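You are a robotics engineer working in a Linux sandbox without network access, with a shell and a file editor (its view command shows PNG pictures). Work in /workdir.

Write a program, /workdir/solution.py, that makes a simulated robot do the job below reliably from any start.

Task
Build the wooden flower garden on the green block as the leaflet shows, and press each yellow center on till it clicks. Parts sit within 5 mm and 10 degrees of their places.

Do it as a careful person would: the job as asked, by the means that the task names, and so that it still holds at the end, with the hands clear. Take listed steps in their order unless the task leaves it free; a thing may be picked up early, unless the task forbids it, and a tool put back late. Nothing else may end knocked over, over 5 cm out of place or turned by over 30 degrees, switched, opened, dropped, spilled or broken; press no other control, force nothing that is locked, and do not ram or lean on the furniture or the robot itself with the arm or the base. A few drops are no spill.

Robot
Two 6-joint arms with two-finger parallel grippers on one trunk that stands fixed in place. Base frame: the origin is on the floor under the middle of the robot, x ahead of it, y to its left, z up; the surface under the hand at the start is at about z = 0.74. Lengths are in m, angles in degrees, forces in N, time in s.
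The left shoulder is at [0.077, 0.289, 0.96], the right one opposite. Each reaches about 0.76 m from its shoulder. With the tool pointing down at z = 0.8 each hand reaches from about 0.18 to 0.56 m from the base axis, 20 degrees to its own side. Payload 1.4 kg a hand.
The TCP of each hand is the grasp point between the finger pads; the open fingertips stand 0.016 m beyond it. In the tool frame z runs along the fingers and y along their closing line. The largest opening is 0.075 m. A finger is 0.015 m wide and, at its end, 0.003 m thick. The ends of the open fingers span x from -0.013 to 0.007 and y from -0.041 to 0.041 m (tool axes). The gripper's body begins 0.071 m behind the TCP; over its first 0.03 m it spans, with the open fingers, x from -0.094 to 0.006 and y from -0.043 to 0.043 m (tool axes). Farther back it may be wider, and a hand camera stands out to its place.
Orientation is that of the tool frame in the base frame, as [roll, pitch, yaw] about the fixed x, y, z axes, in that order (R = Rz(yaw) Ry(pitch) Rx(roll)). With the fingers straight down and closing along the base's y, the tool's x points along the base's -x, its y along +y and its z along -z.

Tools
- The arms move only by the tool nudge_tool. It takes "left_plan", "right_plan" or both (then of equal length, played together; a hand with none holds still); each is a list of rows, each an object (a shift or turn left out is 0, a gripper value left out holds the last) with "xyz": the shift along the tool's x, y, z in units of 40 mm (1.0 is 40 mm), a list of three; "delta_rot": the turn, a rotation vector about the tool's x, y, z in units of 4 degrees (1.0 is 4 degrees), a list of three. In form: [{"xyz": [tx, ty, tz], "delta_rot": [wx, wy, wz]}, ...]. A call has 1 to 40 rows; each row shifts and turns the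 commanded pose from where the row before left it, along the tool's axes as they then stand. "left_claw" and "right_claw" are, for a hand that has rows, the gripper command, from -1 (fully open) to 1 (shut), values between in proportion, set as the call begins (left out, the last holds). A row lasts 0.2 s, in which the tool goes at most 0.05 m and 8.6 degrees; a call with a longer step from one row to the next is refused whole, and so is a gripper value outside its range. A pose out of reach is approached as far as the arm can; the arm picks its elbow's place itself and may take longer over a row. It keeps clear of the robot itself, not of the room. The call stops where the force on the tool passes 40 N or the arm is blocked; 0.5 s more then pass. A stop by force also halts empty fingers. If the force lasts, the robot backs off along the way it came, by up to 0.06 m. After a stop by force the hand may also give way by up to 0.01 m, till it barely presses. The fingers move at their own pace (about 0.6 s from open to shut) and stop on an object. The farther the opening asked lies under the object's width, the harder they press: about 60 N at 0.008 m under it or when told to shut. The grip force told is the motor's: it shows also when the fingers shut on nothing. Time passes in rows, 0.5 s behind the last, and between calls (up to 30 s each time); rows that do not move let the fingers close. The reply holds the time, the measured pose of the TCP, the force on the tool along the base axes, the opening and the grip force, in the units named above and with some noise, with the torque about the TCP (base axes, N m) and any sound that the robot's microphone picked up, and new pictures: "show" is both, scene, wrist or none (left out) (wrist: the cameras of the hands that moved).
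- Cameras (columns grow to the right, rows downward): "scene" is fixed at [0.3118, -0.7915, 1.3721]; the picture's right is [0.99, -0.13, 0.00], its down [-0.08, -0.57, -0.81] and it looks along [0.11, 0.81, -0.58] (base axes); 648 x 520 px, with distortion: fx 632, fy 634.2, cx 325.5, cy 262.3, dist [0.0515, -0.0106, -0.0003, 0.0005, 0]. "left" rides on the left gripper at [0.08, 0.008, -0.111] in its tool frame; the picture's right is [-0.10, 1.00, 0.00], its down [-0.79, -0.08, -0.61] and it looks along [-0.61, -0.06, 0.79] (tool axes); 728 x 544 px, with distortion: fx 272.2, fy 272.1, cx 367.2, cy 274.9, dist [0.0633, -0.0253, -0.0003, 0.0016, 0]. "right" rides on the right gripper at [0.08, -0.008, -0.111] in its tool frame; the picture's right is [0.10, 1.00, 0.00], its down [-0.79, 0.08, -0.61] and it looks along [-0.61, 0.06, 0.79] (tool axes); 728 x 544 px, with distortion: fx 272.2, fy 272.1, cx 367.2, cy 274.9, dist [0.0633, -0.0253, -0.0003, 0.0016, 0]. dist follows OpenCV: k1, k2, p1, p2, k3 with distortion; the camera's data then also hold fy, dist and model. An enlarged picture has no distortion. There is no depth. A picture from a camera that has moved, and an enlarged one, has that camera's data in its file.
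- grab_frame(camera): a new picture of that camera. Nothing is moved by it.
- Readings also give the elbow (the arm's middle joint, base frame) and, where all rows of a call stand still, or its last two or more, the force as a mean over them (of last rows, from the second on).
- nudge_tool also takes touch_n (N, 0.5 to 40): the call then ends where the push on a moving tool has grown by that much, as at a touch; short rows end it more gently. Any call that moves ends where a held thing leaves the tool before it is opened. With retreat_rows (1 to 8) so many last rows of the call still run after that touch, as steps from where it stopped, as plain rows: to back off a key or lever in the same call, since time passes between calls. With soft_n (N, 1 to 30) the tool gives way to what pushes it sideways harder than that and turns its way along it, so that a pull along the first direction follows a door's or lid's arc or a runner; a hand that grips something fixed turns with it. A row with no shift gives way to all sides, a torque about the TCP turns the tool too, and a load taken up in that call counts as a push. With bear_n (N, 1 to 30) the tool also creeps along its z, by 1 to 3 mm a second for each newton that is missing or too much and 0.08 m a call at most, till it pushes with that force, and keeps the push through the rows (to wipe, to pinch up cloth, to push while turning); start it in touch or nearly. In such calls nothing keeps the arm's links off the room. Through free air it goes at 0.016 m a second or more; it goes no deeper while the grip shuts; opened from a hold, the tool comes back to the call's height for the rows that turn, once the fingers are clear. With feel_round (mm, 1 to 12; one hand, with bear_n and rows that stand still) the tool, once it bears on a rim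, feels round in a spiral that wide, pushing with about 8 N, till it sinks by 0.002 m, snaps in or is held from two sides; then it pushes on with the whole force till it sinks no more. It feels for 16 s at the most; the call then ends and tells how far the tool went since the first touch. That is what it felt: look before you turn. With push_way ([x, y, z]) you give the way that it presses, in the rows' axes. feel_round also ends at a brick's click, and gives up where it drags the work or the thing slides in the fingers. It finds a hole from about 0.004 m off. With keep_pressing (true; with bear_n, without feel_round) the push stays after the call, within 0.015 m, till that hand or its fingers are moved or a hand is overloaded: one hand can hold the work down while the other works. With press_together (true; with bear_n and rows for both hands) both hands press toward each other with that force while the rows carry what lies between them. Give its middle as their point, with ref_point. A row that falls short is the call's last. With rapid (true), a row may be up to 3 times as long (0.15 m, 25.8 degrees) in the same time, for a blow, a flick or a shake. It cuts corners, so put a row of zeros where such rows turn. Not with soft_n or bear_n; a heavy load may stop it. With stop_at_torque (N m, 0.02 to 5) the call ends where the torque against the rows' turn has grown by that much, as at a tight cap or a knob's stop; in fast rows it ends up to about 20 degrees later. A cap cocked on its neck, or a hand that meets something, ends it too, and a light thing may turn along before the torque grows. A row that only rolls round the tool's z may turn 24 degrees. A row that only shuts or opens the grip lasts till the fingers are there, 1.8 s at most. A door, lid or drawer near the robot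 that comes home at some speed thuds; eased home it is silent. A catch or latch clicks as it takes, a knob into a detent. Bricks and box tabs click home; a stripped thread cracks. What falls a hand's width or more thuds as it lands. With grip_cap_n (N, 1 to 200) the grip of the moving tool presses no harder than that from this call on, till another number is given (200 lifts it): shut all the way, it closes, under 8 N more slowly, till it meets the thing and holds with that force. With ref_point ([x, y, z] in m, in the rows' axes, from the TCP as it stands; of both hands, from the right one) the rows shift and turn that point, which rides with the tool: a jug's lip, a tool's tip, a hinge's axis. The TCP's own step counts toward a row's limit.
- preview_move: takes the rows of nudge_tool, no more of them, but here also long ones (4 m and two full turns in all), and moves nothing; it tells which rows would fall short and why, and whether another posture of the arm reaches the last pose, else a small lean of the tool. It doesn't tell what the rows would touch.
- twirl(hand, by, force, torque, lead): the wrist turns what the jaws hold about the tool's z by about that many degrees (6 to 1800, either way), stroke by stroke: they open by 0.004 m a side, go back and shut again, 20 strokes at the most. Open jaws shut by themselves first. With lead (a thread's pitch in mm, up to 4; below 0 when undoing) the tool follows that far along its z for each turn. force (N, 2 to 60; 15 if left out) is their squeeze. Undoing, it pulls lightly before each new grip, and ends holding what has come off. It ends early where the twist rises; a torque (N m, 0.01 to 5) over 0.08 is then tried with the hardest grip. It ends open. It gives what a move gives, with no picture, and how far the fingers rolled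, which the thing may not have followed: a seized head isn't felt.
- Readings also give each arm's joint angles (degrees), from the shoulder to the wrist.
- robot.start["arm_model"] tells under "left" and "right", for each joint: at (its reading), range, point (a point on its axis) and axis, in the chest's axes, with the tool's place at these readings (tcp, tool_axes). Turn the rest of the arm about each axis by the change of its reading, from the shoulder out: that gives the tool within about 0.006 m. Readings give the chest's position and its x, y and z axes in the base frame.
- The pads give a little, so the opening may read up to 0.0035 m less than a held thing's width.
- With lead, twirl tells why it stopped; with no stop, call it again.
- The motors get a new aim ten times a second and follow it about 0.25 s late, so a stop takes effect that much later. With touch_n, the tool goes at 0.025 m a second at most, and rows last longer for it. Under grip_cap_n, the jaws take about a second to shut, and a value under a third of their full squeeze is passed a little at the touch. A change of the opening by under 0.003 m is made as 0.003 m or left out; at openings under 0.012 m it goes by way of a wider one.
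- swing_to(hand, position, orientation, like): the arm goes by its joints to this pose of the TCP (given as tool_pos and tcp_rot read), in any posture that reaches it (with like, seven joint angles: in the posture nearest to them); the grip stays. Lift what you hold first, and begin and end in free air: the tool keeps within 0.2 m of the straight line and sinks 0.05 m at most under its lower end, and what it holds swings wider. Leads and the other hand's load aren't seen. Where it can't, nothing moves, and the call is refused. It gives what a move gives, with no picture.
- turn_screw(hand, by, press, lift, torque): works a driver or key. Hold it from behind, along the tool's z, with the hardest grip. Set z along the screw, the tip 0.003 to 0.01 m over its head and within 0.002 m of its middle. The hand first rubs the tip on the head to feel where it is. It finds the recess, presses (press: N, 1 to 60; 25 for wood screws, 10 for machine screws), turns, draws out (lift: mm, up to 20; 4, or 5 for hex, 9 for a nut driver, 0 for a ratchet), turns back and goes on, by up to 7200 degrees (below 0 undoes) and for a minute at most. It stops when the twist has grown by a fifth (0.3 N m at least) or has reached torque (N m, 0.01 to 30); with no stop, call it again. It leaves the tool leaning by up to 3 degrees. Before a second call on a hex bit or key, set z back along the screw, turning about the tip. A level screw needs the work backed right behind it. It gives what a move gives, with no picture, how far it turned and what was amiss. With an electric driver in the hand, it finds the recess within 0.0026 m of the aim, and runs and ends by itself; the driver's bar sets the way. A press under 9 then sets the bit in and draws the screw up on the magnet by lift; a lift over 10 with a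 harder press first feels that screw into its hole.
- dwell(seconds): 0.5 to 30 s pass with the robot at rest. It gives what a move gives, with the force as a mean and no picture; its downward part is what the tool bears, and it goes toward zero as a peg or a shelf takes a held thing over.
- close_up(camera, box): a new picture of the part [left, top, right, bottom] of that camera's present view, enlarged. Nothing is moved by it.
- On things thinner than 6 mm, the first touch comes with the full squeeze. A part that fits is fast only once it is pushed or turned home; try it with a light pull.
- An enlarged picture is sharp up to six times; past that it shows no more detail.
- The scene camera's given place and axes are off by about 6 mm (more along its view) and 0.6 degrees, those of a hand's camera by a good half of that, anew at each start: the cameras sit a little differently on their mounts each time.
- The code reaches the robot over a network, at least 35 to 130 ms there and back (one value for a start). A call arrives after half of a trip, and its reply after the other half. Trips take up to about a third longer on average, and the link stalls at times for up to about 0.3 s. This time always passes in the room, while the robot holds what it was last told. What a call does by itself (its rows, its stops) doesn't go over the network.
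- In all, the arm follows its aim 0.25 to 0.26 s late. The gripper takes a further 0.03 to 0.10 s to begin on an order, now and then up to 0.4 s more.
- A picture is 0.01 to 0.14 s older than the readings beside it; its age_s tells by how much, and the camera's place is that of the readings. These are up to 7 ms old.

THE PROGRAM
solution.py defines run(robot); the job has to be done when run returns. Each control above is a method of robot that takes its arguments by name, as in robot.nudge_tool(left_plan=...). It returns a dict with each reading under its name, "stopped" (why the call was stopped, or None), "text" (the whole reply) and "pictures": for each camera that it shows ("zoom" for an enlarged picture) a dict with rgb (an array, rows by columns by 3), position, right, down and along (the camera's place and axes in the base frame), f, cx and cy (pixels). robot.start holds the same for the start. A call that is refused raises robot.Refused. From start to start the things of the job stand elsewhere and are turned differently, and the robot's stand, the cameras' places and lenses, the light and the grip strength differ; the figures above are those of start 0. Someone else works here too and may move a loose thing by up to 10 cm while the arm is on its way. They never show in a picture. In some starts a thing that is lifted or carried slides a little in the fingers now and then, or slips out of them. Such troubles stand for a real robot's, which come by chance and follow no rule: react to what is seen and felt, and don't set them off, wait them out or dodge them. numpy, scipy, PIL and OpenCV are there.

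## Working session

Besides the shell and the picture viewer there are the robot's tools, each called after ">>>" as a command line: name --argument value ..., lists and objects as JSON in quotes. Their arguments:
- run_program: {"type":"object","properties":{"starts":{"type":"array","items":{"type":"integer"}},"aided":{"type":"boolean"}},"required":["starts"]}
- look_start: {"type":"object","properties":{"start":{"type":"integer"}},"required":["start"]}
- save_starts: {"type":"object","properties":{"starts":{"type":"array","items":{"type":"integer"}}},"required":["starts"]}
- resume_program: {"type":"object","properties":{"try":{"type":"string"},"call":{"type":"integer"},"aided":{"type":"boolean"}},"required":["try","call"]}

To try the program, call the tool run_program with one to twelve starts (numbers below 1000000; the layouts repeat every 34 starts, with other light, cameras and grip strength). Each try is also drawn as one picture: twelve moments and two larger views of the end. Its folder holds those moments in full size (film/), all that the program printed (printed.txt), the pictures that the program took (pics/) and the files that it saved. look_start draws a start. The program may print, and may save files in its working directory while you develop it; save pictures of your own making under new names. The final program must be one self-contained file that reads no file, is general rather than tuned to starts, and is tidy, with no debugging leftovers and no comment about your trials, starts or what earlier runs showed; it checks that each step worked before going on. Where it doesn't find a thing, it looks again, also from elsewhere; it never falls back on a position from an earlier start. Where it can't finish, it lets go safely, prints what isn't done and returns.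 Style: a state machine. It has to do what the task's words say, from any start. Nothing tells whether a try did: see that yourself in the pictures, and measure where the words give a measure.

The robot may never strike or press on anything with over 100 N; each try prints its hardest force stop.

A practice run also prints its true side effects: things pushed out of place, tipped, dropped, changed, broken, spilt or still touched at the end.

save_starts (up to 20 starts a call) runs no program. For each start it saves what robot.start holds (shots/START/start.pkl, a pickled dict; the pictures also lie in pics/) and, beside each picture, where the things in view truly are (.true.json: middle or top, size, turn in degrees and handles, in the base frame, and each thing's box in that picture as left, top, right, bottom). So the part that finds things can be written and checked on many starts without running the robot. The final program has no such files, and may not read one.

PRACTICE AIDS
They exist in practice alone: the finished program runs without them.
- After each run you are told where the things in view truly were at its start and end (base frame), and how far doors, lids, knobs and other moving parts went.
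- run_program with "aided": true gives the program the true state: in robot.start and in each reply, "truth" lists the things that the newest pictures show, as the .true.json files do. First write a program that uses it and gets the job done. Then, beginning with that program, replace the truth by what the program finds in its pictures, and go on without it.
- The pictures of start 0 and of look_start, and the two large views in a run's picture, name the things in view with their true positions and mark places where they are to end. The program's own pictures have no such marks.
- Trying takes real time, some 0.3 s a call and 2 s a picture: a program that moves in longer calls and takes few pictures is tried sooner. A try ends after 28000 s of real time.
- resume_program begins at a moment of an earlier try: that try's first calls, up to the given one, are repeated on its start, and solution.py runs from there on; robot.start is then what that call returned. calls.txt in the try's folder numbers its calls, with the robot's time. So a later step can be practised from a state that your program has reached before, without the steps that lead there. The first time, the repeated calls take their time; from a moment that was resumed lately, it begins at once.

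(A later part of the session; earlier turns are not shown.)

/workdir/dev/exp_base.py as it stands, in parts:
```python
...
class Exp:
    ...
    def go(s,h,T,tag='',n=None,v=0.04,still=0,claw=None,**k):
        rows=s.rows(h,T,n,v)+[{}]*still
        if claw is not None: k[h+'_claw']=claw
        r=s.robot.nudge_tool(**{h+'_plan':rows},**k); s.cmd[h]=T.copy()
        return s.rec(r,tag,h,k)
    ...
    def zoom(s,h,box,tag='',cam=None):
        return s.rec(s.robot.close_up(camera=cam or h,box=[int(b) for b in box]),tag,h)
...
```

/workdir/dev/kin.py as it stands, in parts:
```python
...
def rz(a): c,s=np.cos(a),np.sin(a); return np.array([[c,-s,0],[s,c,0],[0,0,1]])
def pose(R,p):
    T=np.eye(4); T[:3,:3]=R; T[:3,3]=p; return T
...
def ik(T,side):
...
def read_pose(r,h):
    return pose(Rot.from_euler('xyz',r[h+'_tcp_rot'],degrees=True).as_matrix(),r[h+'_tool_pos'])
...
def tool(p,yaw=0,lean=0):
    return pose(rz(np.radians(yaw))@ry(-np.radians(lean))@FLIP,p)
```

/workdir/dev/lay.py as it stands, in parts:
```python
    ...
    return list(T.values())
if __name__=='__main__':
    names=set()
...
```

View /workdir/dev/t1.png

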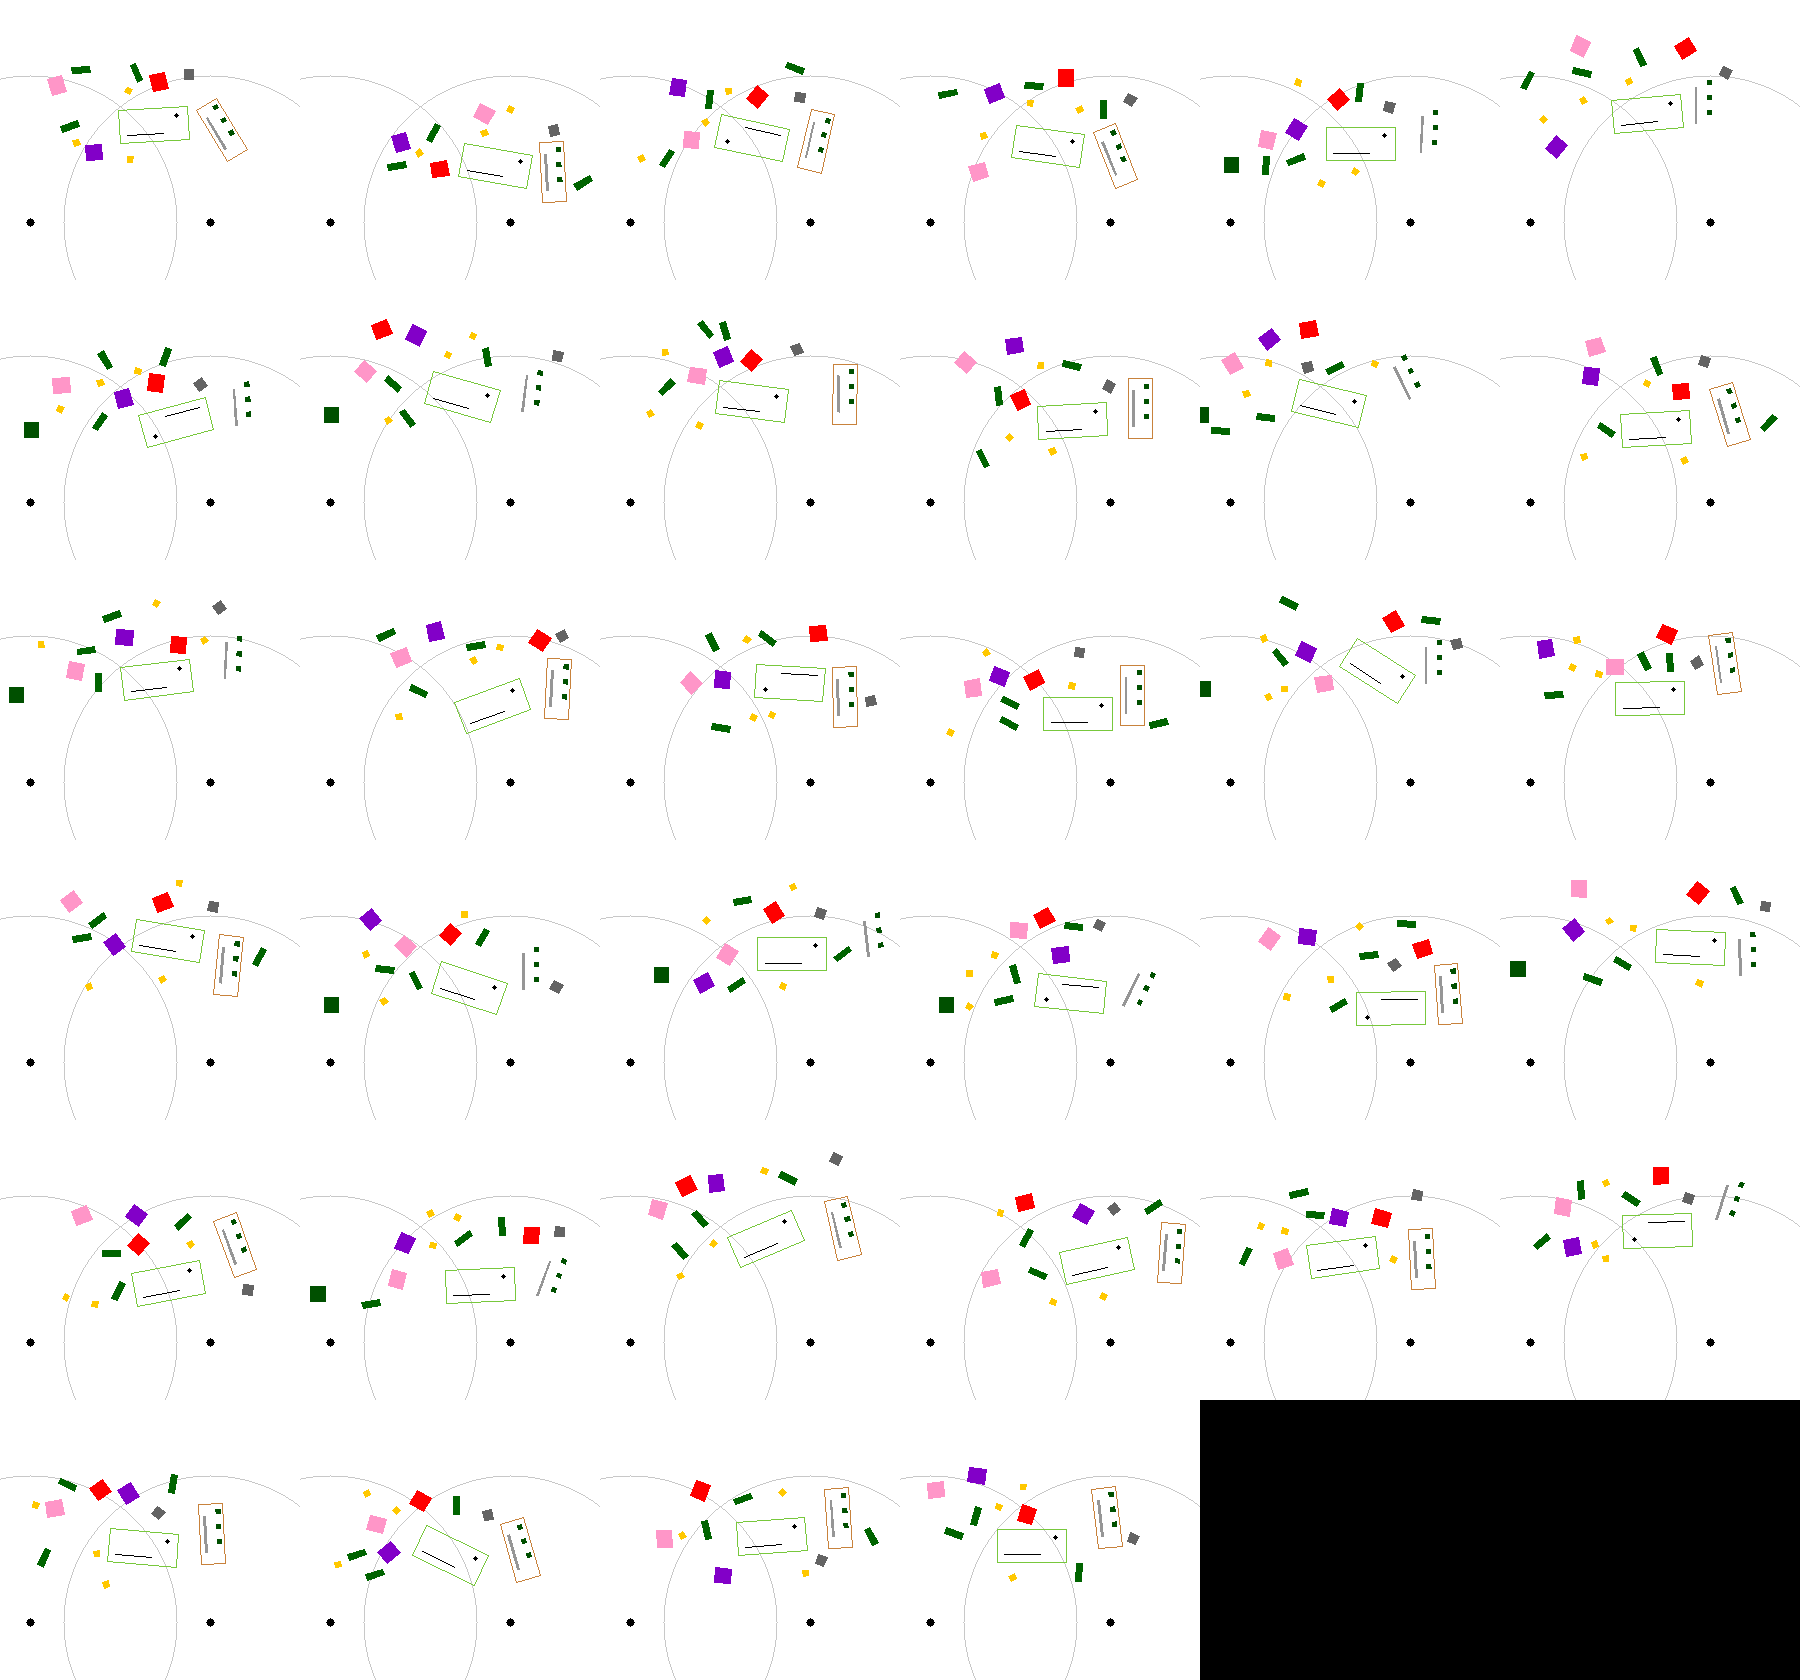

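```bash
cd /workdir; cat > dev/tile.py <<'E'
import cv2,sys,numpy as np,os
def tile(I,out='/workdir/dev/t1.png',cols=2,w=728,h=544,labels=None):
    T=[]
    for k,i in enumerate(I):
        lab=labels[k] if labels else ''
        if isinstance(i,str): lab=lab or os.path.basename(i); i=cv2.imread(i)
        s=min(w/i.shape[1],h/i.shape[0])
        if abs(s-1)>.01: i=cv2.resize(i,None,fx=s,fy=s,interpolation=cv2.INTER_AREA if s<1 else cv2.INTER_CUBIC)
        c=np.zeros((h,w,3),np.uint8); i=i[:h,:w]; c[:i.shape[0],:i.shape[1]]=i
        cv2.putText(c,lab,(4,14),0,0.45,(0,0,0),3); cv2.putText(c,lab,(4,14),0,0.45,(0,255,255),1); T.append(c)
    while len(T)%cols: T.append(T[0]*0)
    cv2.imwrite(out,np.vstack([np.hstack(T[i:i+cols]) for i in range(0,len(T),cols)]))
if __name__=='__main__':
    cols=int(sys.argv[1]); w=int(sys.argv[2]); tile(sys.argv[3:],cols=cols,w=w,h=int(w*544/728))
E
cd runs/005_start2; python3 ../../dev/tile.py 2 728 i002_right.png i079_right.png i081_right.png i083_right.png i091_right.png i092_zoom.png
```

```text
(no output)
```

View /workdir/dev/t1.png

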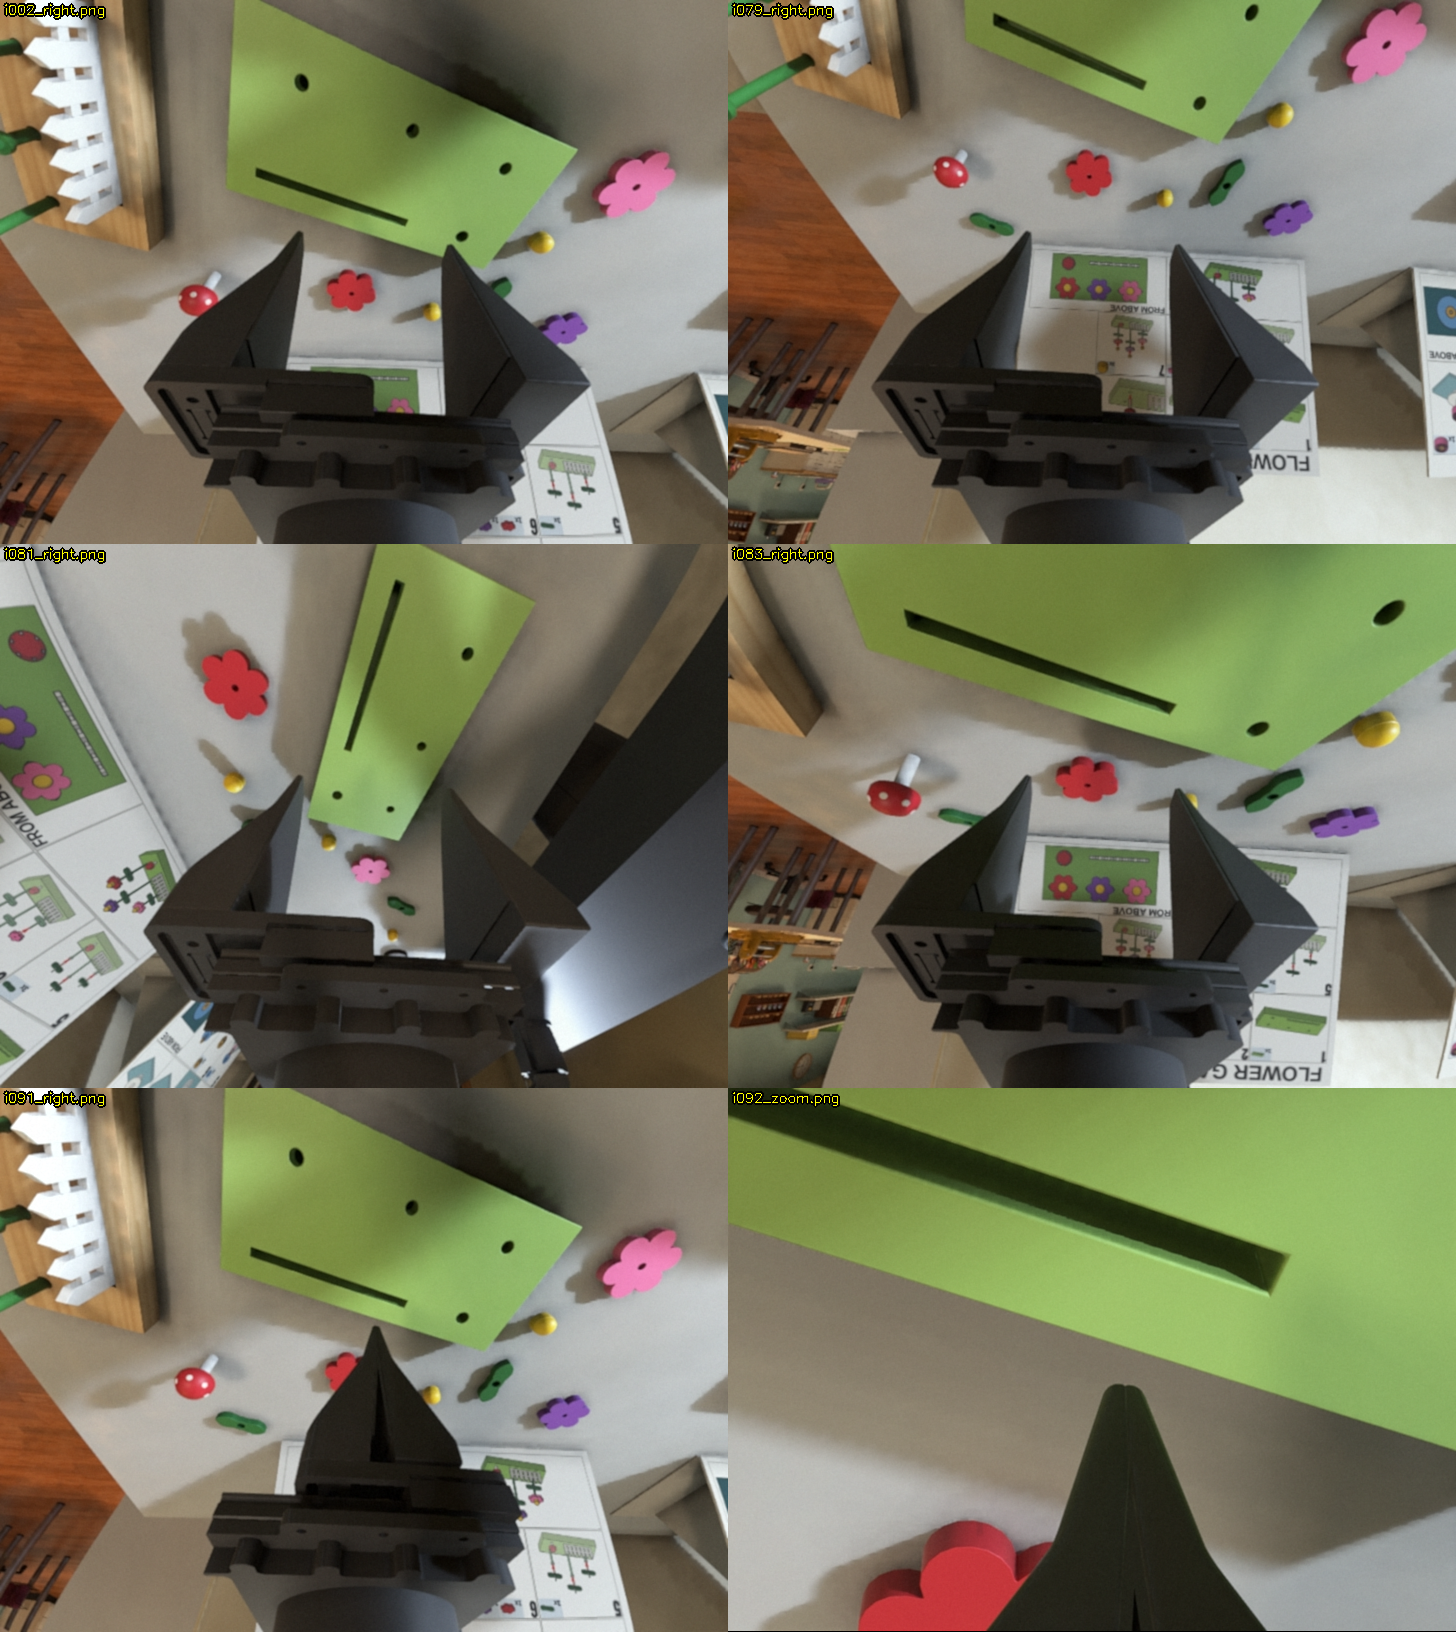

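```bash
cd /workdir; cat > dev/vis0.py <<'E'
import numpy as np, cv2, pickle
from kin import *
from scipy.optimize import least_squares
from scipy.ndimage import map_coordinates, gaussian_filter1d
np.set_printoptions(precision=2,suppress=True,linewidth=170,sign=' ',floatmode='fixed')
class Cam:
    def __init__(s,p,rgb=None):
        s.rgb=p['rgb'] if rgb is None else rgb
        s.K=np.array([[p['f'],0,p['cx']],[0,p.get('fy',p['f']),p['cy']],[0,0,1.]])
        s.dist=np.array(p.get('dist',np.zeros(5)),float)
        R=np.array([p['right'],p['down'],p['along']],float).T; u,_,v=np.linalg.svd(R)
        s.T=pose(u@v,p['position']); s.h,s.w=s.rgb.shape[:2]
    def pc(s,X):
        x=X[...,0]/X[...,2]; y=X[...,1]/X[...,2]; r=np.minimum(x*x+y*y,3.2); k1,k2,p1,p2,k3=s.dist
        g=1+r*(k1+r*(k2+r*k3))
        return np.stack([s.K[0,0]*(x*g+2*p1*x*y+p2*(r+2*x*x))+s.K[0,2],s.K[1,1]*(y*g+p1*(r+2*y*y)+2*p2*x*y)+s.K[1,2]],-1)
    def proj(s,X,T=None):
        T=s.T if T is None else T
        return s.pc((np.asarray(X,float)-T[:3,3])@T[:3,:3])
    def rays(s,uv,T=None):
        T=s.T if T is None else T
        n=cv2.undistortPointsIter(np.asarray(uv,float).reshape(-1,1,2),s.K,s.dist,None,None,(3,30,1e-9))[:,0]
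        return np.c_[n,np.ones(len(n))]@T[:3,:3].T
    def onz(s,uv,z,T=None):
        T=s.T if T is None else T; d=s.rays(uv,T)
        return T[:3,3]+d*((z-T[2,3])/d[:,2])[:,None]
def load(run,e,c):
    p=e['pics'][c]; return Cam(p,cv2.imread(f'{run}/{p["file"]}')[:,:,::-1].copy())
def dT(x): return pose(Rot.from_rotvec(x[3:]).as_matrix(),x[:3])
def vec(T): return np.r_[T[:3,3]*1e3,np.degrees(Rot.from_matrix(T[:3,:3]).as_rotvec())]
def rectify(cam,T,O,U,V,nu,nv):
    g=O+np.arange(nu)[None,:,None]*U+np.arange(nv)[:,None,None]*V
    uv=cam.proj(g,T).astype(np.float32)
    return cv2.remap(cam.rgb,uv[...,0],uv[...,1],cv2.INTER_CUBIC)
def profile(cam,uv,n,R,step=0.5):
    t=np.arange(-R,R+1e-6,step); P=uv[:,None]+n[:,None]*t[None,:,None]
    I=cv2.remap(cam.rgb.astype(np.float32),P[...,0].astype(np.float32),P[...,1].astype(np.float32),cv2.INTER_LINEAR)
    return t,I
E
cat > dev/t.py <<'E'
import sys; sys.path.insert(0,'/workdir/dev')
from vis0 import *
from tile import tile
run='runs/005_start2'; L=pickle.load(open(run+'/log.pkl','rb'))
W=pose(rz(np.radians(78)),[.339,-.107,.766])
C=np.array([[.115,.055,0],[-.115,.055,0],[-.115,-.055,0],[.115,-.055,0]])
outs=[]
for i,e in enumerate(L):
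    if 'right' not in e['pics']: continue
    cam=load(run,e,'right'); T=np.linalg.inv(W)@cam.T
    hsv=cv2.cvtColor(cam.rgb,cv2.COLOR_RGB2HSV); m=((hsv[...,0]>33)&(hsv[...,0]<52)&(hsv[...,1]>90)).astype(np.uint8)
    for R in (40,25,12,5,3,3):
        X=[];Tn=[]
        for a,b in zip(C,np.roll(C,-1,0)):
            n=np.cross(b-a,[0,0,1]); dz=np.array([0,0,-.026]) if n@(T[:3,3]-a)>0 else np.zeros(3)
            for t in np.linspace(.03,.97,40): X.append(a+(b-a)*t+dz); Tn.append((b-a)*1e-3)
        X=np.array(X);Tn=np.array(Tn); uv=cam.proj(X,T); d=cam.proj(X+Tn,T)-uv; d/=np.linalg.norm(d,axis=1)[:,None]; n=np.c_[-d[:,1],d[:,0]]
        t,I=profile(cam,uv,n,R+3); g=I[...,1]-I[...,2]*.6-I[...,0]*.4; gg=-gaussian_filter1d(g,2,axis=1,order=1)
        k=gg[:,3:-3].argmax(1)+3; a=np.arange(len(k)); y0,y1,y2=gg[a,k-1],gg[a,k],gg[a,k+1]
        off=t[k]+.5*np.clip(.5*(y0-y2)/(y0-2*y1+y2-1e-9),-1,1); q=uv+n*off[:,None]
        ok=(y1>1.2)&(q[:,0]>3)&(q[:,0]<724)&(q[:,1]>3)&(q[:,1]<540)&(I[a,np.minimum(k+5,len(t)-1)].mean(1)>45)
        T0=np.linalg.inv(W)@cam.T
        f=lambda x:np.r_[((cam.proj(X[ok],T@dT(x))-q[ok])*n[ok]).sum(1),vec(np.linalg.inv(T0)@T@dT(x))*np.array([1,1,1,3,3,3])*0.002*R]
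        s=least_squares(f,np.zeros(6),loss='cauchy',f_scale=R/6,x_scale=[.001]*3+[.01]*3); T=T@dT(s.x)
    r=s.fun[:-6]
    tcp=read_pose(e if 'time' in e else L[i-1],'right'); M=np.linalg.inv(tcp)@cam.T
    true=W@T@np.linalg.inv(M)
    print(i,ok.sum(),round(np.median(abs(r)),3),'dpos',(true[:3,3]-tcp[:3,3])*1e3,'drot(tool)',vec(np.linalg.inv(tcp)@true)[3:],np.degrees(ik(true,1)-ik(tcp,1)),np.degrees(ik(tcp,1)).round())
    outs.append(rectify(cam,T,np.array([-.125,.0625,0]),np.array([.00025,0,0]),np.array([0,-.00025,0]),1000,500)[:,:,::-1].copy())
print(vec(M),M[:3,:3].T)
tile([outs[i] for i in (0,2,4,5,9,13)],cols=2,w=1000,h=500)
E
python3 dev/t.py
```

```text
2 133 0.119 dpos [ 2.55 -4.67 -1.31] drot(tool) [-1.27  0.03 -2.17] [-1.07 -0.16  0.57 -0.92 -1.16 -3.23] [ 27.00  29.00  95.00  56.00  90.00  27.00]
77 132 0.123 dpos [ 2.90 -4.27 -1.56] drot(tool) [-1.31 -0.09 -2.19] [-1.03 -0.15  0.60 -1.08 -1.15 -3.21] [ 27.00  30.00  95.00  55.00  90.00  27.00]
78 141 0.099 dpos [ 3.50 -3.32 -1.96] drot(tool) [-1.34 -0.20 -2.18] [-0.93 -0.17  0.66 -1.24 -1.11 -3.10] [ 28.00  27.00  80.00  74.00  90.00  27.00]
79 85 0.082 dpos [ 2.19 -5.06 -0.50] drot(tool) [-1.39  0.10 -2.11] [-1.16 -0.44  0.78 -0.97 -1.55 -3.29] [ 28.00  22.00  85.00  61.00  97.00  28.00]
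80 106 0.12 dpos [ 5.12 -0.91 -1.69] drot(tool) [-0.82 -0.99 -2.08] [-0.68  0.05  0.17 -1.07 -0.99 -2.76] [32.00 28.00 86.00 64.00 90.00 -8.00]
81 137 0.096 dpos [ 2.09  4.88 -3.08] drot(tool) [ 0.19 -1.22 -2.06] [ 0.16  0.04  0.43 -1.35 -0.87 -1.90] [ 37.00  25.00  93.00  63.00  90.00 -53.00]
82 132 0.066 dpos [-3.89 -4.07 -0.82] drot(tool) [-0.94  0.90 -2.54] [-0.71 -1.23  2.13 -1.56 -1.10 -3.25] [ 27.00  24.00  94.00  63.00  90.00  77.00]
83 84 0.139 dpos [ 1.72 -5.76  0.49] drot(tool) [-1.14  0.23 -2.13] [-1.22 -0.44  0.57 -0.67 -1.57 -3.35] [  30.00   24.00  115.00   20.00  102.00   29.00]
84 125 0.116 dpos [ 2.31 -3.56 -0.95] drot(tool) [-1.26 -0.22 -2.39] [-0.83 -0.28  0.68 -1.15 -1.04 -3.22] [ 28.00  33.00  99.00  48.00  90.00  28.00]
85 105 0.295 dpos [-3.32 -1.02 -3.44] drot(tool) [-0.49 -2.82 -1.97] [ 0.68 -2.84  4.07 -4.04  0.72 -1.01] [ 29.00  31.00  94.00  69.00  83.00  28.00]
86 83 0.07 dpos [ 3.69 -3.11 -3.36] drot(tool) [-2.29 -0.89 -2.43] [-1.03 -1.43  3.20 -3.20 -2.01 -3.42] [ 26.00  48.00  49.00  82.00  90.00  17.00]
87 87 0.061 dpos [ 1.86  2.62 -4.69] drot(tool) [-0.08 -0.45 -2.14] [ 0.29  0.46  0.19 -1.11  0.01 -1.85] [ 42.00  44.00  58.00  78.00  90.00  12.00]
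88 129 0.159 dpos [ 3.58 -3.01 -2.03] drot(tool) [-1.29 -1.62 -2.45] [-1.07 -0.82  1.33 -1.82 -1.60 -3.50] [ 20.00  20.00  83.00  76.00  90.00 -10.00]
89 128 0.135 dpos [ 2.96 -4.72 -0.83] drot(tool) [-1.18 -0.01 -2.22] [-1.05 -0.12  0.40 -0.78 -1.08 -3.26] [ 27.00  29.00  94.00  56.00  90.00  27.00]
91 132 0.125 dpos [ 2.82 -4.44 -1.40] drot(tool) [-1.26 -0.05 -2.15] [-1.03 -0.15  0.57 -1.00 -1.12 -3.18] [ 27.00  30.00  94.00  56.00  90.00  27.00]
[  79.45   -8.14 -110.86  -30.49  -27.75   81.11] [[ 0.10  1.00  0.00]
 [-0.79  0.08 -0.61]
 [-0.61  0.06  0.79]]
```

View /workdir/dev/t1.png

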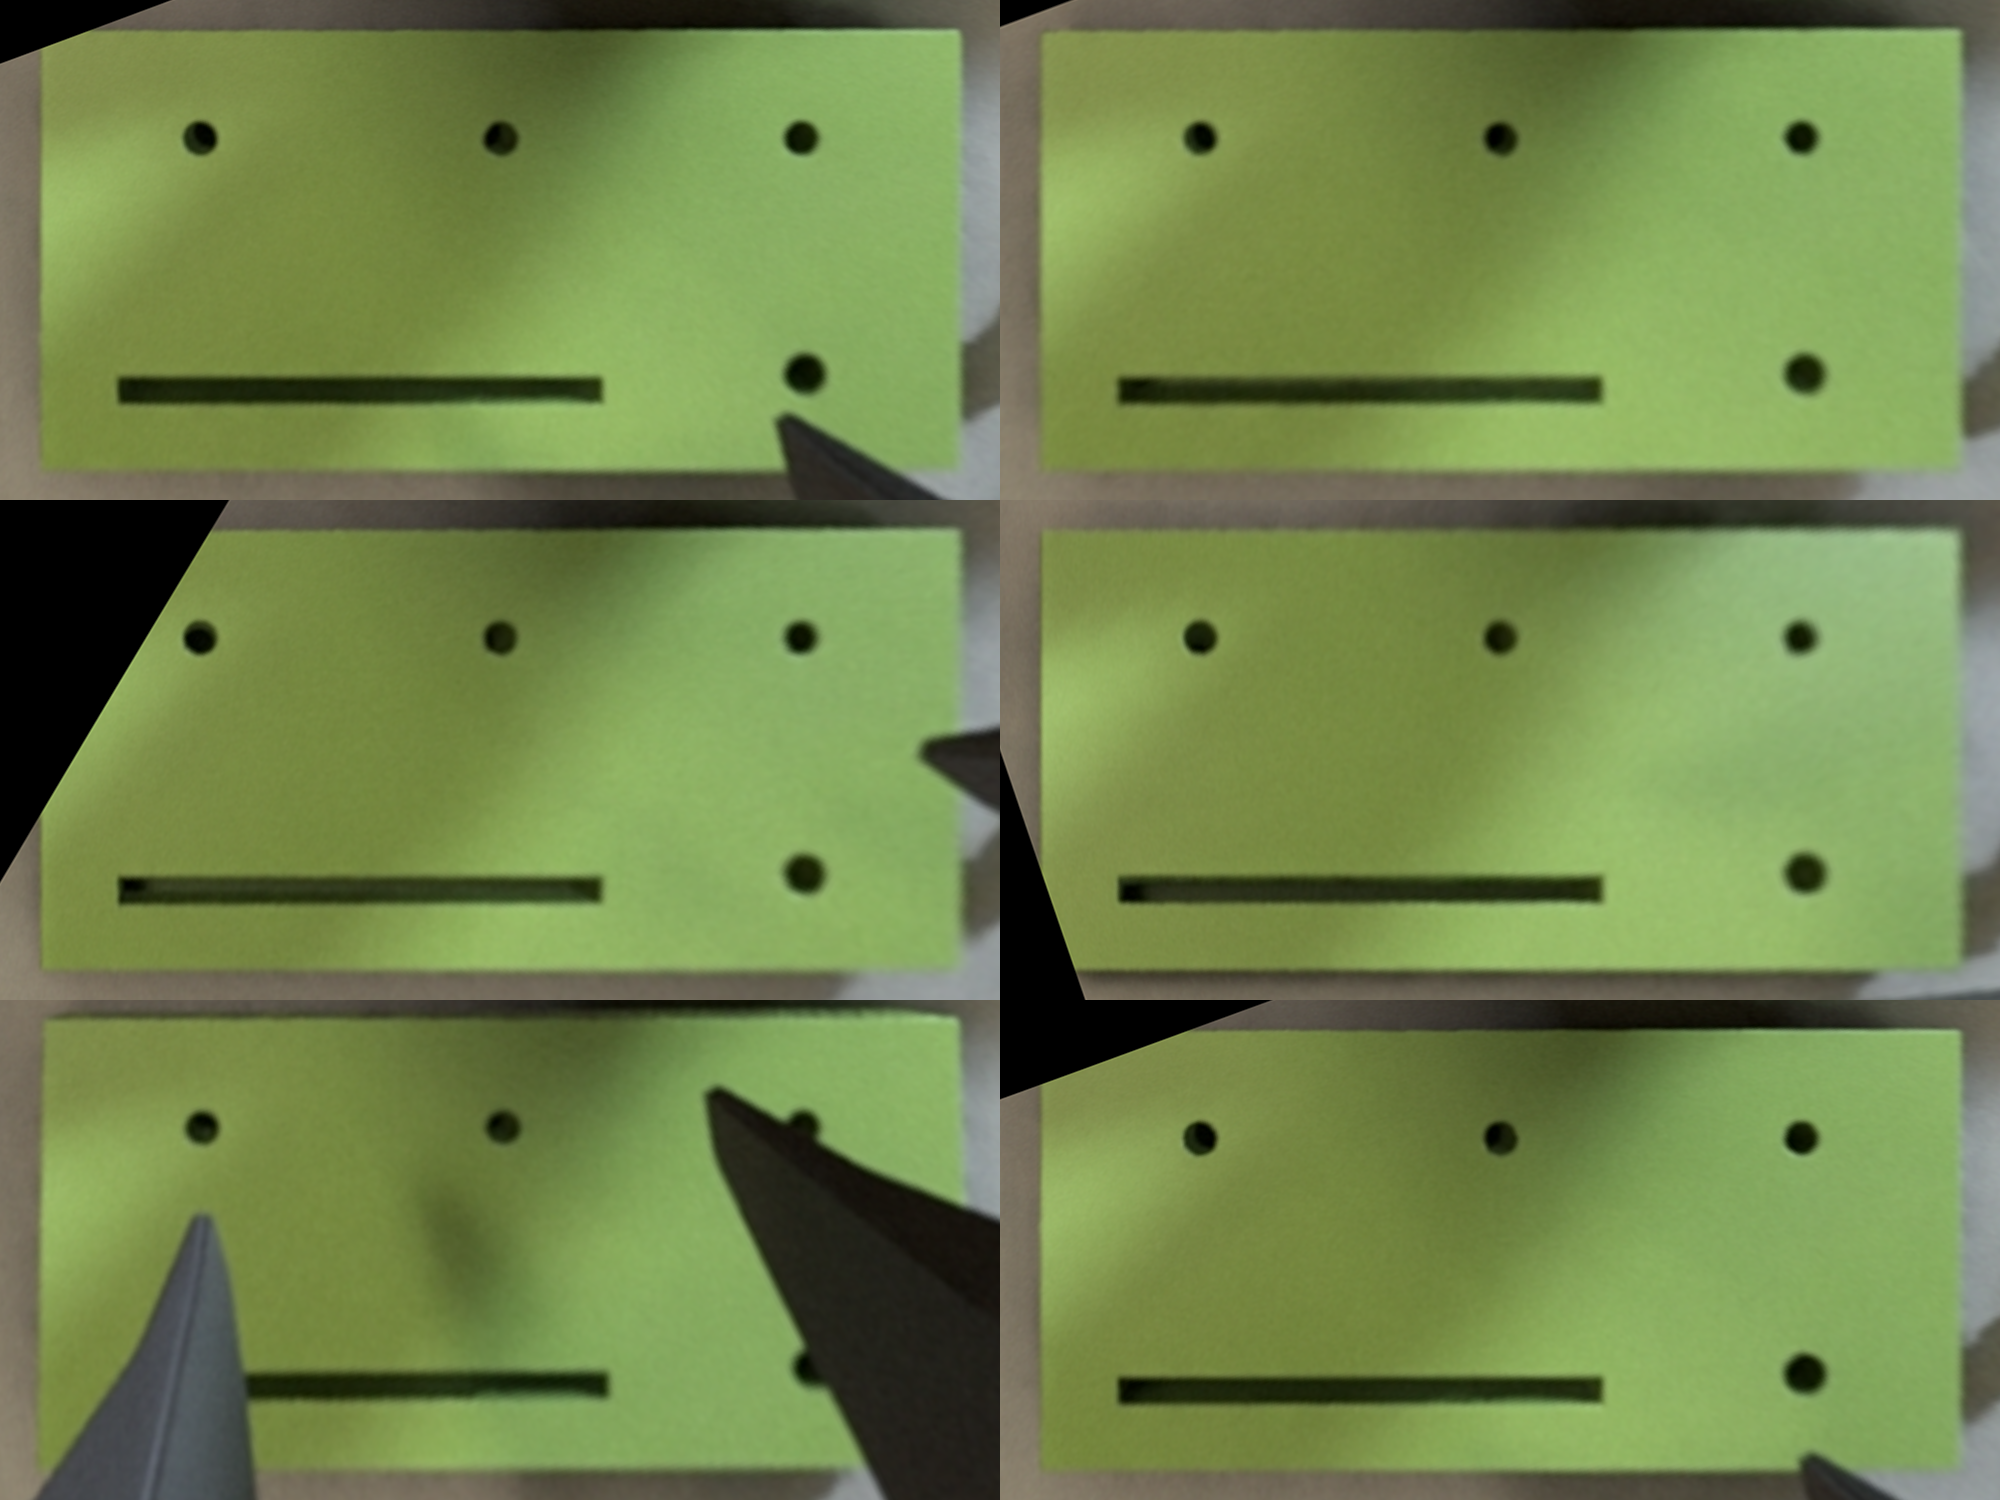

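```bash
cd /workdir
cat > dev/e2.py <<'E'
import sys; sys.path.insert(0,'/workdir/dev')
from vis0 import Cam
def run(robot):
    E=Exp(robot); h='right'
    TR={}
    for t in robot.start['truth']: TR.setdefault(t['name'],[]).append(np.array(t['centre']))
    def zm(cam,c,X,half,tag):
        u,v=cam.proj(X); asp=cam.h/cam.w
        u=np.clip(u,half,cam.w-half); v=np.clip(v,half*asp,cam.h-half*asp)
        E.zoom(h,[u-half,v-half*asp,u+half,v+half*asp],tag,cam=c)
    sc=Cam(robot.start['pictures']['scene'])
    for n,zs in(('long stem',(0.79,0.885)),('middling stem',(.785,.85)),('short stem',(.81,)),('wooden toadstool',(.766,)),('picket fence',(.78,))):
        for z in zs: zm(sc,'scene',[*TR[n][0][:2],z],54 if 'fence' not in n else 75,n)
    zm(sc,'scene',[.66,-.14,.79],54,'leaflet')
    E.go('left',tool([0.28,0.40,1.0],20),'park')
    r=E.go(h,tool([.39,-.12,.84],0,0),'a',show='both'); c=Cam(r['pictures'][h]); sc=Cam(r['pictures']['scene'])
    zm(sc,'scene',[.42,-.12,.885],100,'grip'); zm(sc,'scene',[.39,-.12,.845],54,'grip')
    zm(c,h,TR['red blossom'][0],61,'blossom'); zm(c,h,[.475,-.267,.766],61,'toad'); zm(c,h,[.469,.035,.744],61,'leaf'); zm(c,h,[.393,.047,.748],61,'center')
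    zm(c,h,[.39,-.12,.83],100,'fingers')
    r=E.go(h,tool([.40,0.0,.82],60,0),'b',show='both'); c=Cam(r['pictures'][h]); sc=Cam(r['pictures']['scene'])
    zm(sc,'scene',[.40,0,.88],100,'grip');
    zm(c,h,[.469,.035,.744],70,'leaf'); zm(c,h,[.393,.047,.748],61,'center'); zm(c,h,[.333,.095,.744],80,'blossom'); zm(c,h,[.3797,-.0391,.766],61,'hole')
    r=E.go(h,tool([.37,-.12,.87],90,0),'c',show='both'); sc=Cam(r['pictures']['scene'])
    zm(sc,'scene',[.37,-.12,.93],110,'grip')
    r=E.go(h,tool([.46,-.20,.86],-20,10),'d',show='wrist'); c=Cam(r['pictures'][h])
    zm(c,h,[.475,-.267,.766],61,'toad'); zm(c,h,TR['red blossom'][0],80,'blossom')
    r=E.go(h,tool([.50,-.10,.95],-10,20),'e',show='wrist'); c=Cam(r['pictures'][h])
    zm(c,h,[.66,-.14,.79],70,'leaflet')
E
cat dev/kin.py dev/exp_base.py dev/e2.py > solution.py
```

```text
(no output)
```

>>> run_program --starts '[2]' --aided true

```text
start 2: the program ran to its end; ended at 15 s after 30 calls; force stops 0; side effects: none; picture: runs/006_start2/film.png
truly, at the start (base frame, m): lawn block middle [0.339, -0.107, 0.753], turned 78.0 degrees; short stem middle [0.349, -0.348, 0.797], turned 167.0 degrees; leaf pair middle [0.272, 0.177, 0.744], turned -33.0 degrees; pink blossom middle [0.333, 0.095, 0.744], turned 175.0 degrees; long stem middle [0.398, -0.359, 0.83], turned 167.0 degrees; leaf pair middle [0.469, 0.035, 0.744], turned -5.0 degrees; purple blossom middle [0.508, 0.139, 0.744], turned -9.0 degrees; middling stem middle [0.3, -0.337, 0.812], turned 167.0 degrees; leaf pair middle [0.572, -0.25, 0.744], turned -111.0 degrees; red blossom middle [0.477, -0.125, 0.744], turned 140.0 degrees; picket fence middle [0.334, -0.3, 0.776], turned 167.0 degrees; wooden toadstool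 middle [0.475, -0.267, 0.766], turned -6.0 degrees; flower center middle [0.393, 0.047, 0.748], turned 43.0 degrees; flower center middle [0.272, 0.261, 0.748], turned -152.0 degrees; flower center middle [0.496, -0.029, 0.748], turned 4.0 degrees; stem block middle [0.329, -0.321, 0.752], turned 167.0 degrees
truly, at the end (base frame, m): lawn block middle [0.339, -0.107, 0.753], turned 78.0 degrees; short stem middle [0.349, -0.348, 0.797], turned 167.0 degrees; leaf pair middle [0.272, 0.177, 0.744], turned -33.0 degrees; pink blossom middle [0.333, 0.095, 0.744], turned 175.0 degrees; long stem middle [0.398, -0.359, 0.83], turned 167.0 degrees; leaf pair middle [0.469, 0.035, 0.744], turned -5.0 degrees; purple blossom middle [0.508, 0.139, 0.744], turned -9.0 degrees; middling stem middle [0.3, -0.337, 0.812], turned 167.0 degrees; leaf pair middle [0.572, -0.25, 0.744], turned -111.0 degrees; red blossom middle [0.477, -0.125, 0.744], turned 140.0 degrees; picket fence middle [0.334, -0.3, 0.776], turned 167.0 degrees; wooden toadstool middle [0.475, -0.267, 0.766], turned -6.0 degrees; flower center middle [0.393, 0.047, 0.748], turned 43.0 degrees; flower center middle [0.272, 0.261, 0.748], turned -152.0 degrees; flower center middle [0.496, -0.029, 0.748], turned 4.0 degrees; leaflet middle [0.686, 0.012, 0.873], turned -87.0 degrees
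```

```bash
cd /workdir/runs/006_start2; ls i*; python3 ../../dev/tile.py 3 600 i00[0-7]*.png i01[01]_z*.png i018_z*.png i024_z*.png
```

```text
i000_zoom.png
i001_zoom.png
i002_zoom.png
i003_zoom.png
i004_zoom.png
i005_zoom.png
i006_zoom.png
i007_zoom.png
i009_right.png
i009_scene.png
i010_zoom.png
i011_zoom.png
i012_zoom.png
i013_zoom.png
i014_zoom.png
i015_zoom.png
i016_zoom.png
i017_right.png
i017_scene.png
i018_zoom.png
i019_zoom.png
i020_zoom.png
i021_zoom.png
i022_zoom.png
i023_right.png
i023_scene.png
i024_zoom.png
i025_right.png
i026_zoom.png
i027_zoom.png
i028_right.png
i029_zoom.png
```

View /workdir/dev/t1.png

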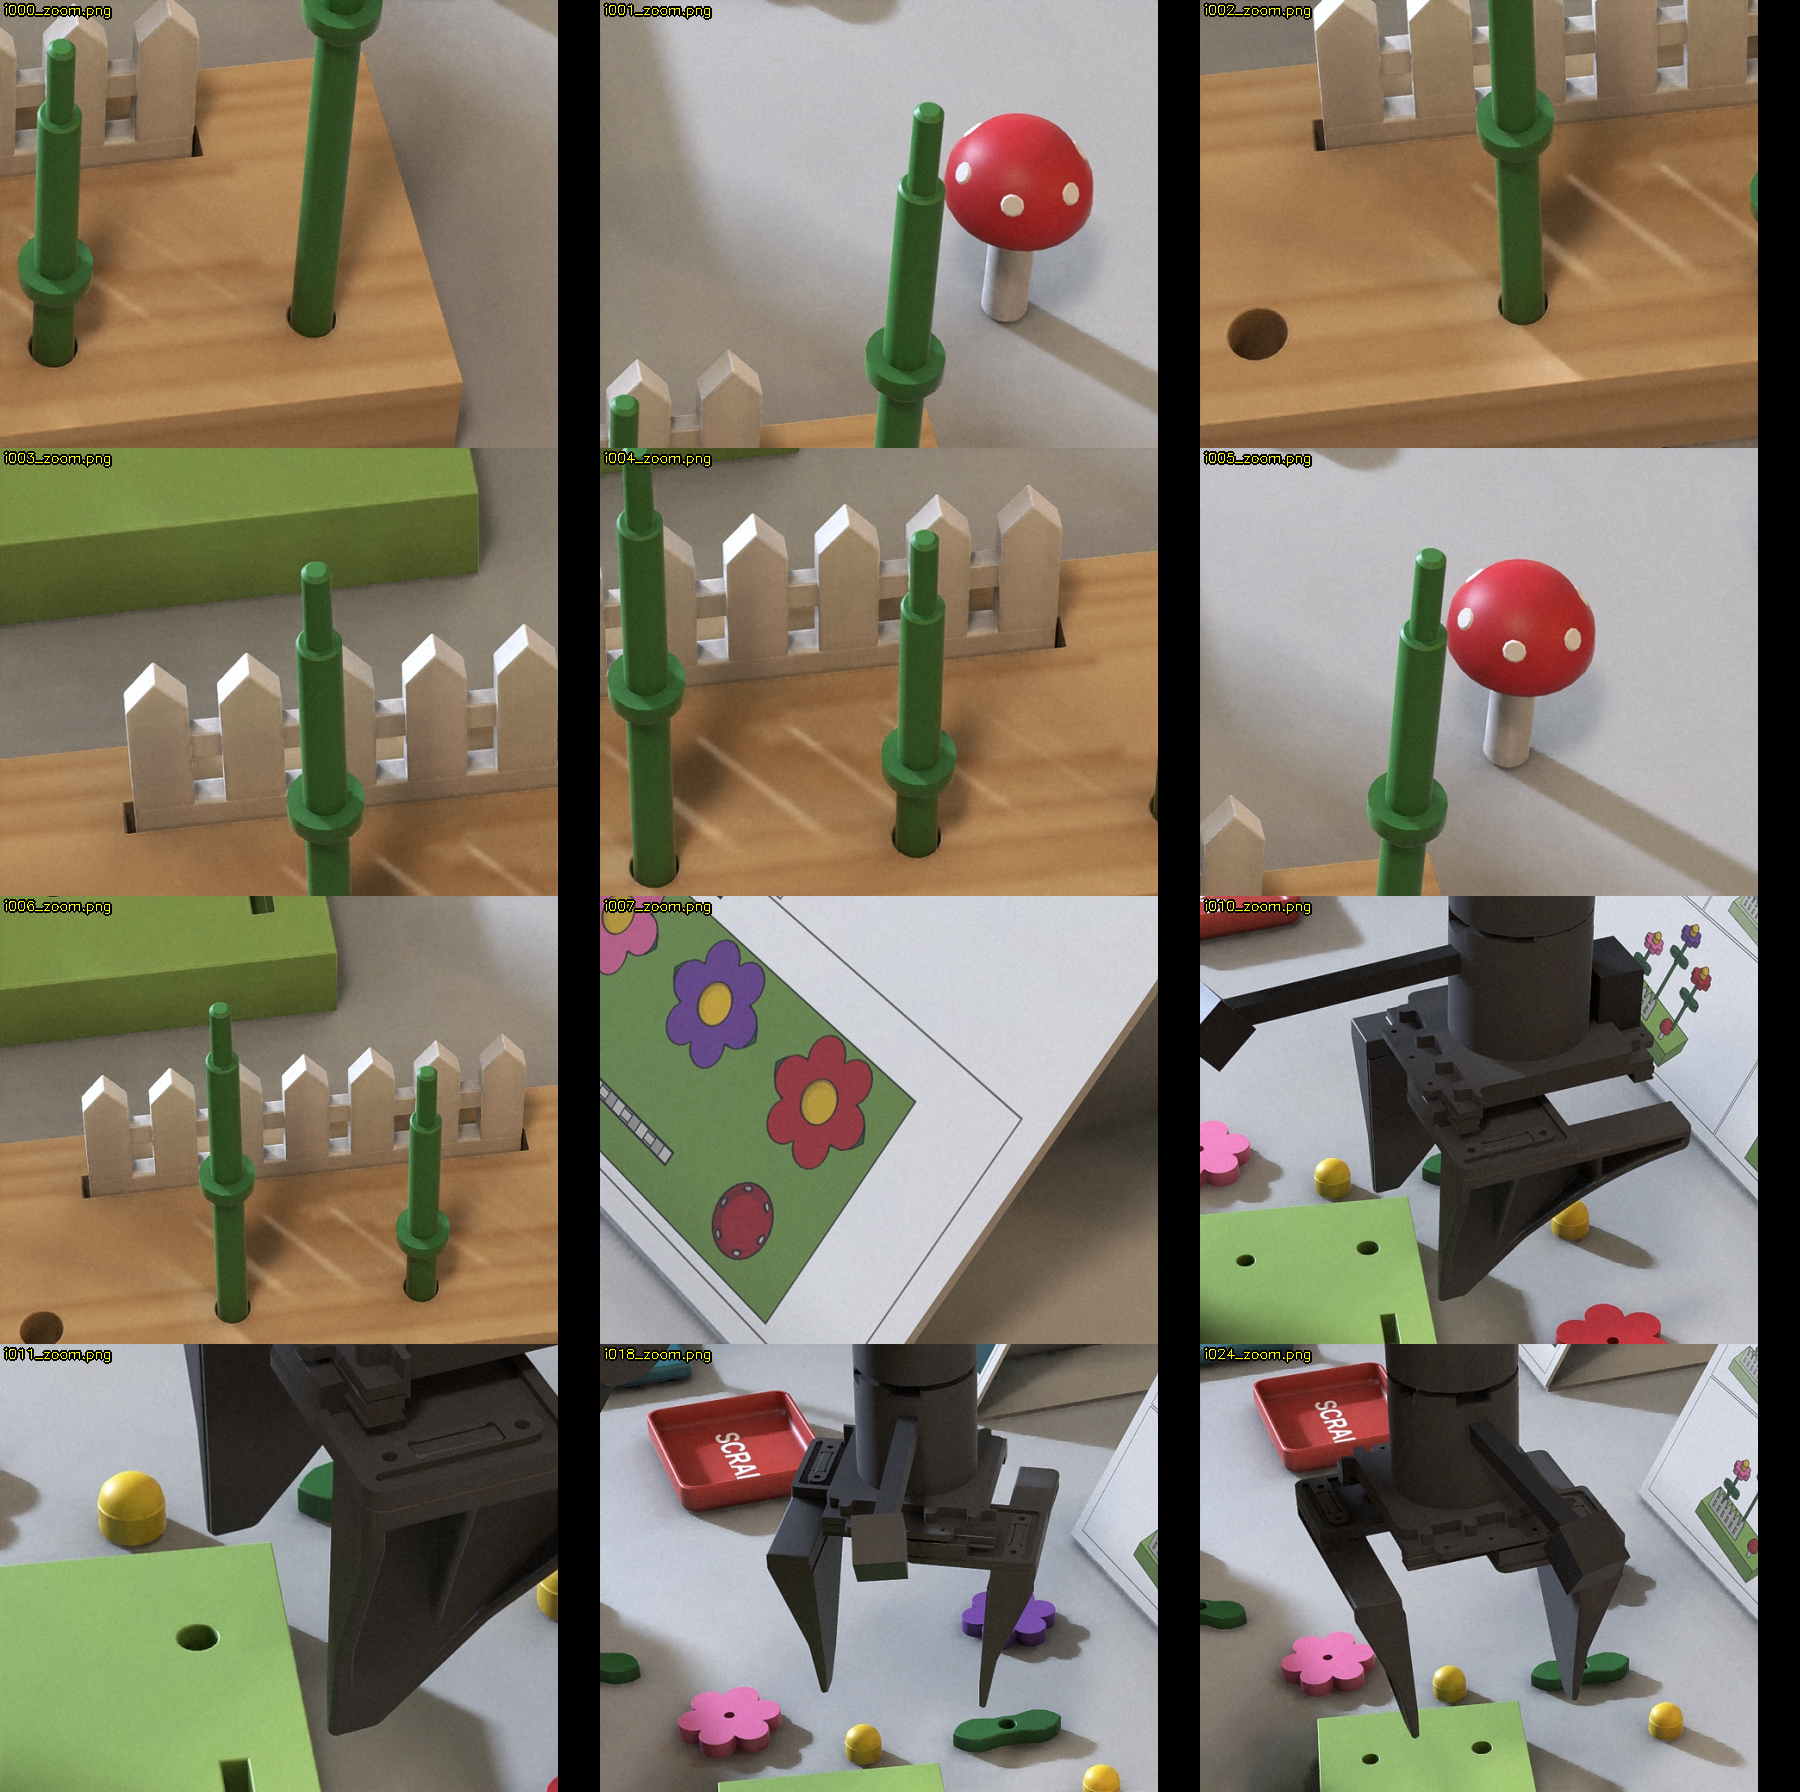

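```bash
cd /workdir/runs/006_start2; python3 ../../dev/tile.py 3 600 i01[2369]_z*.png i02[012679]_z*.png i028_right.png i017_right.png
```

```text
(no output)
```

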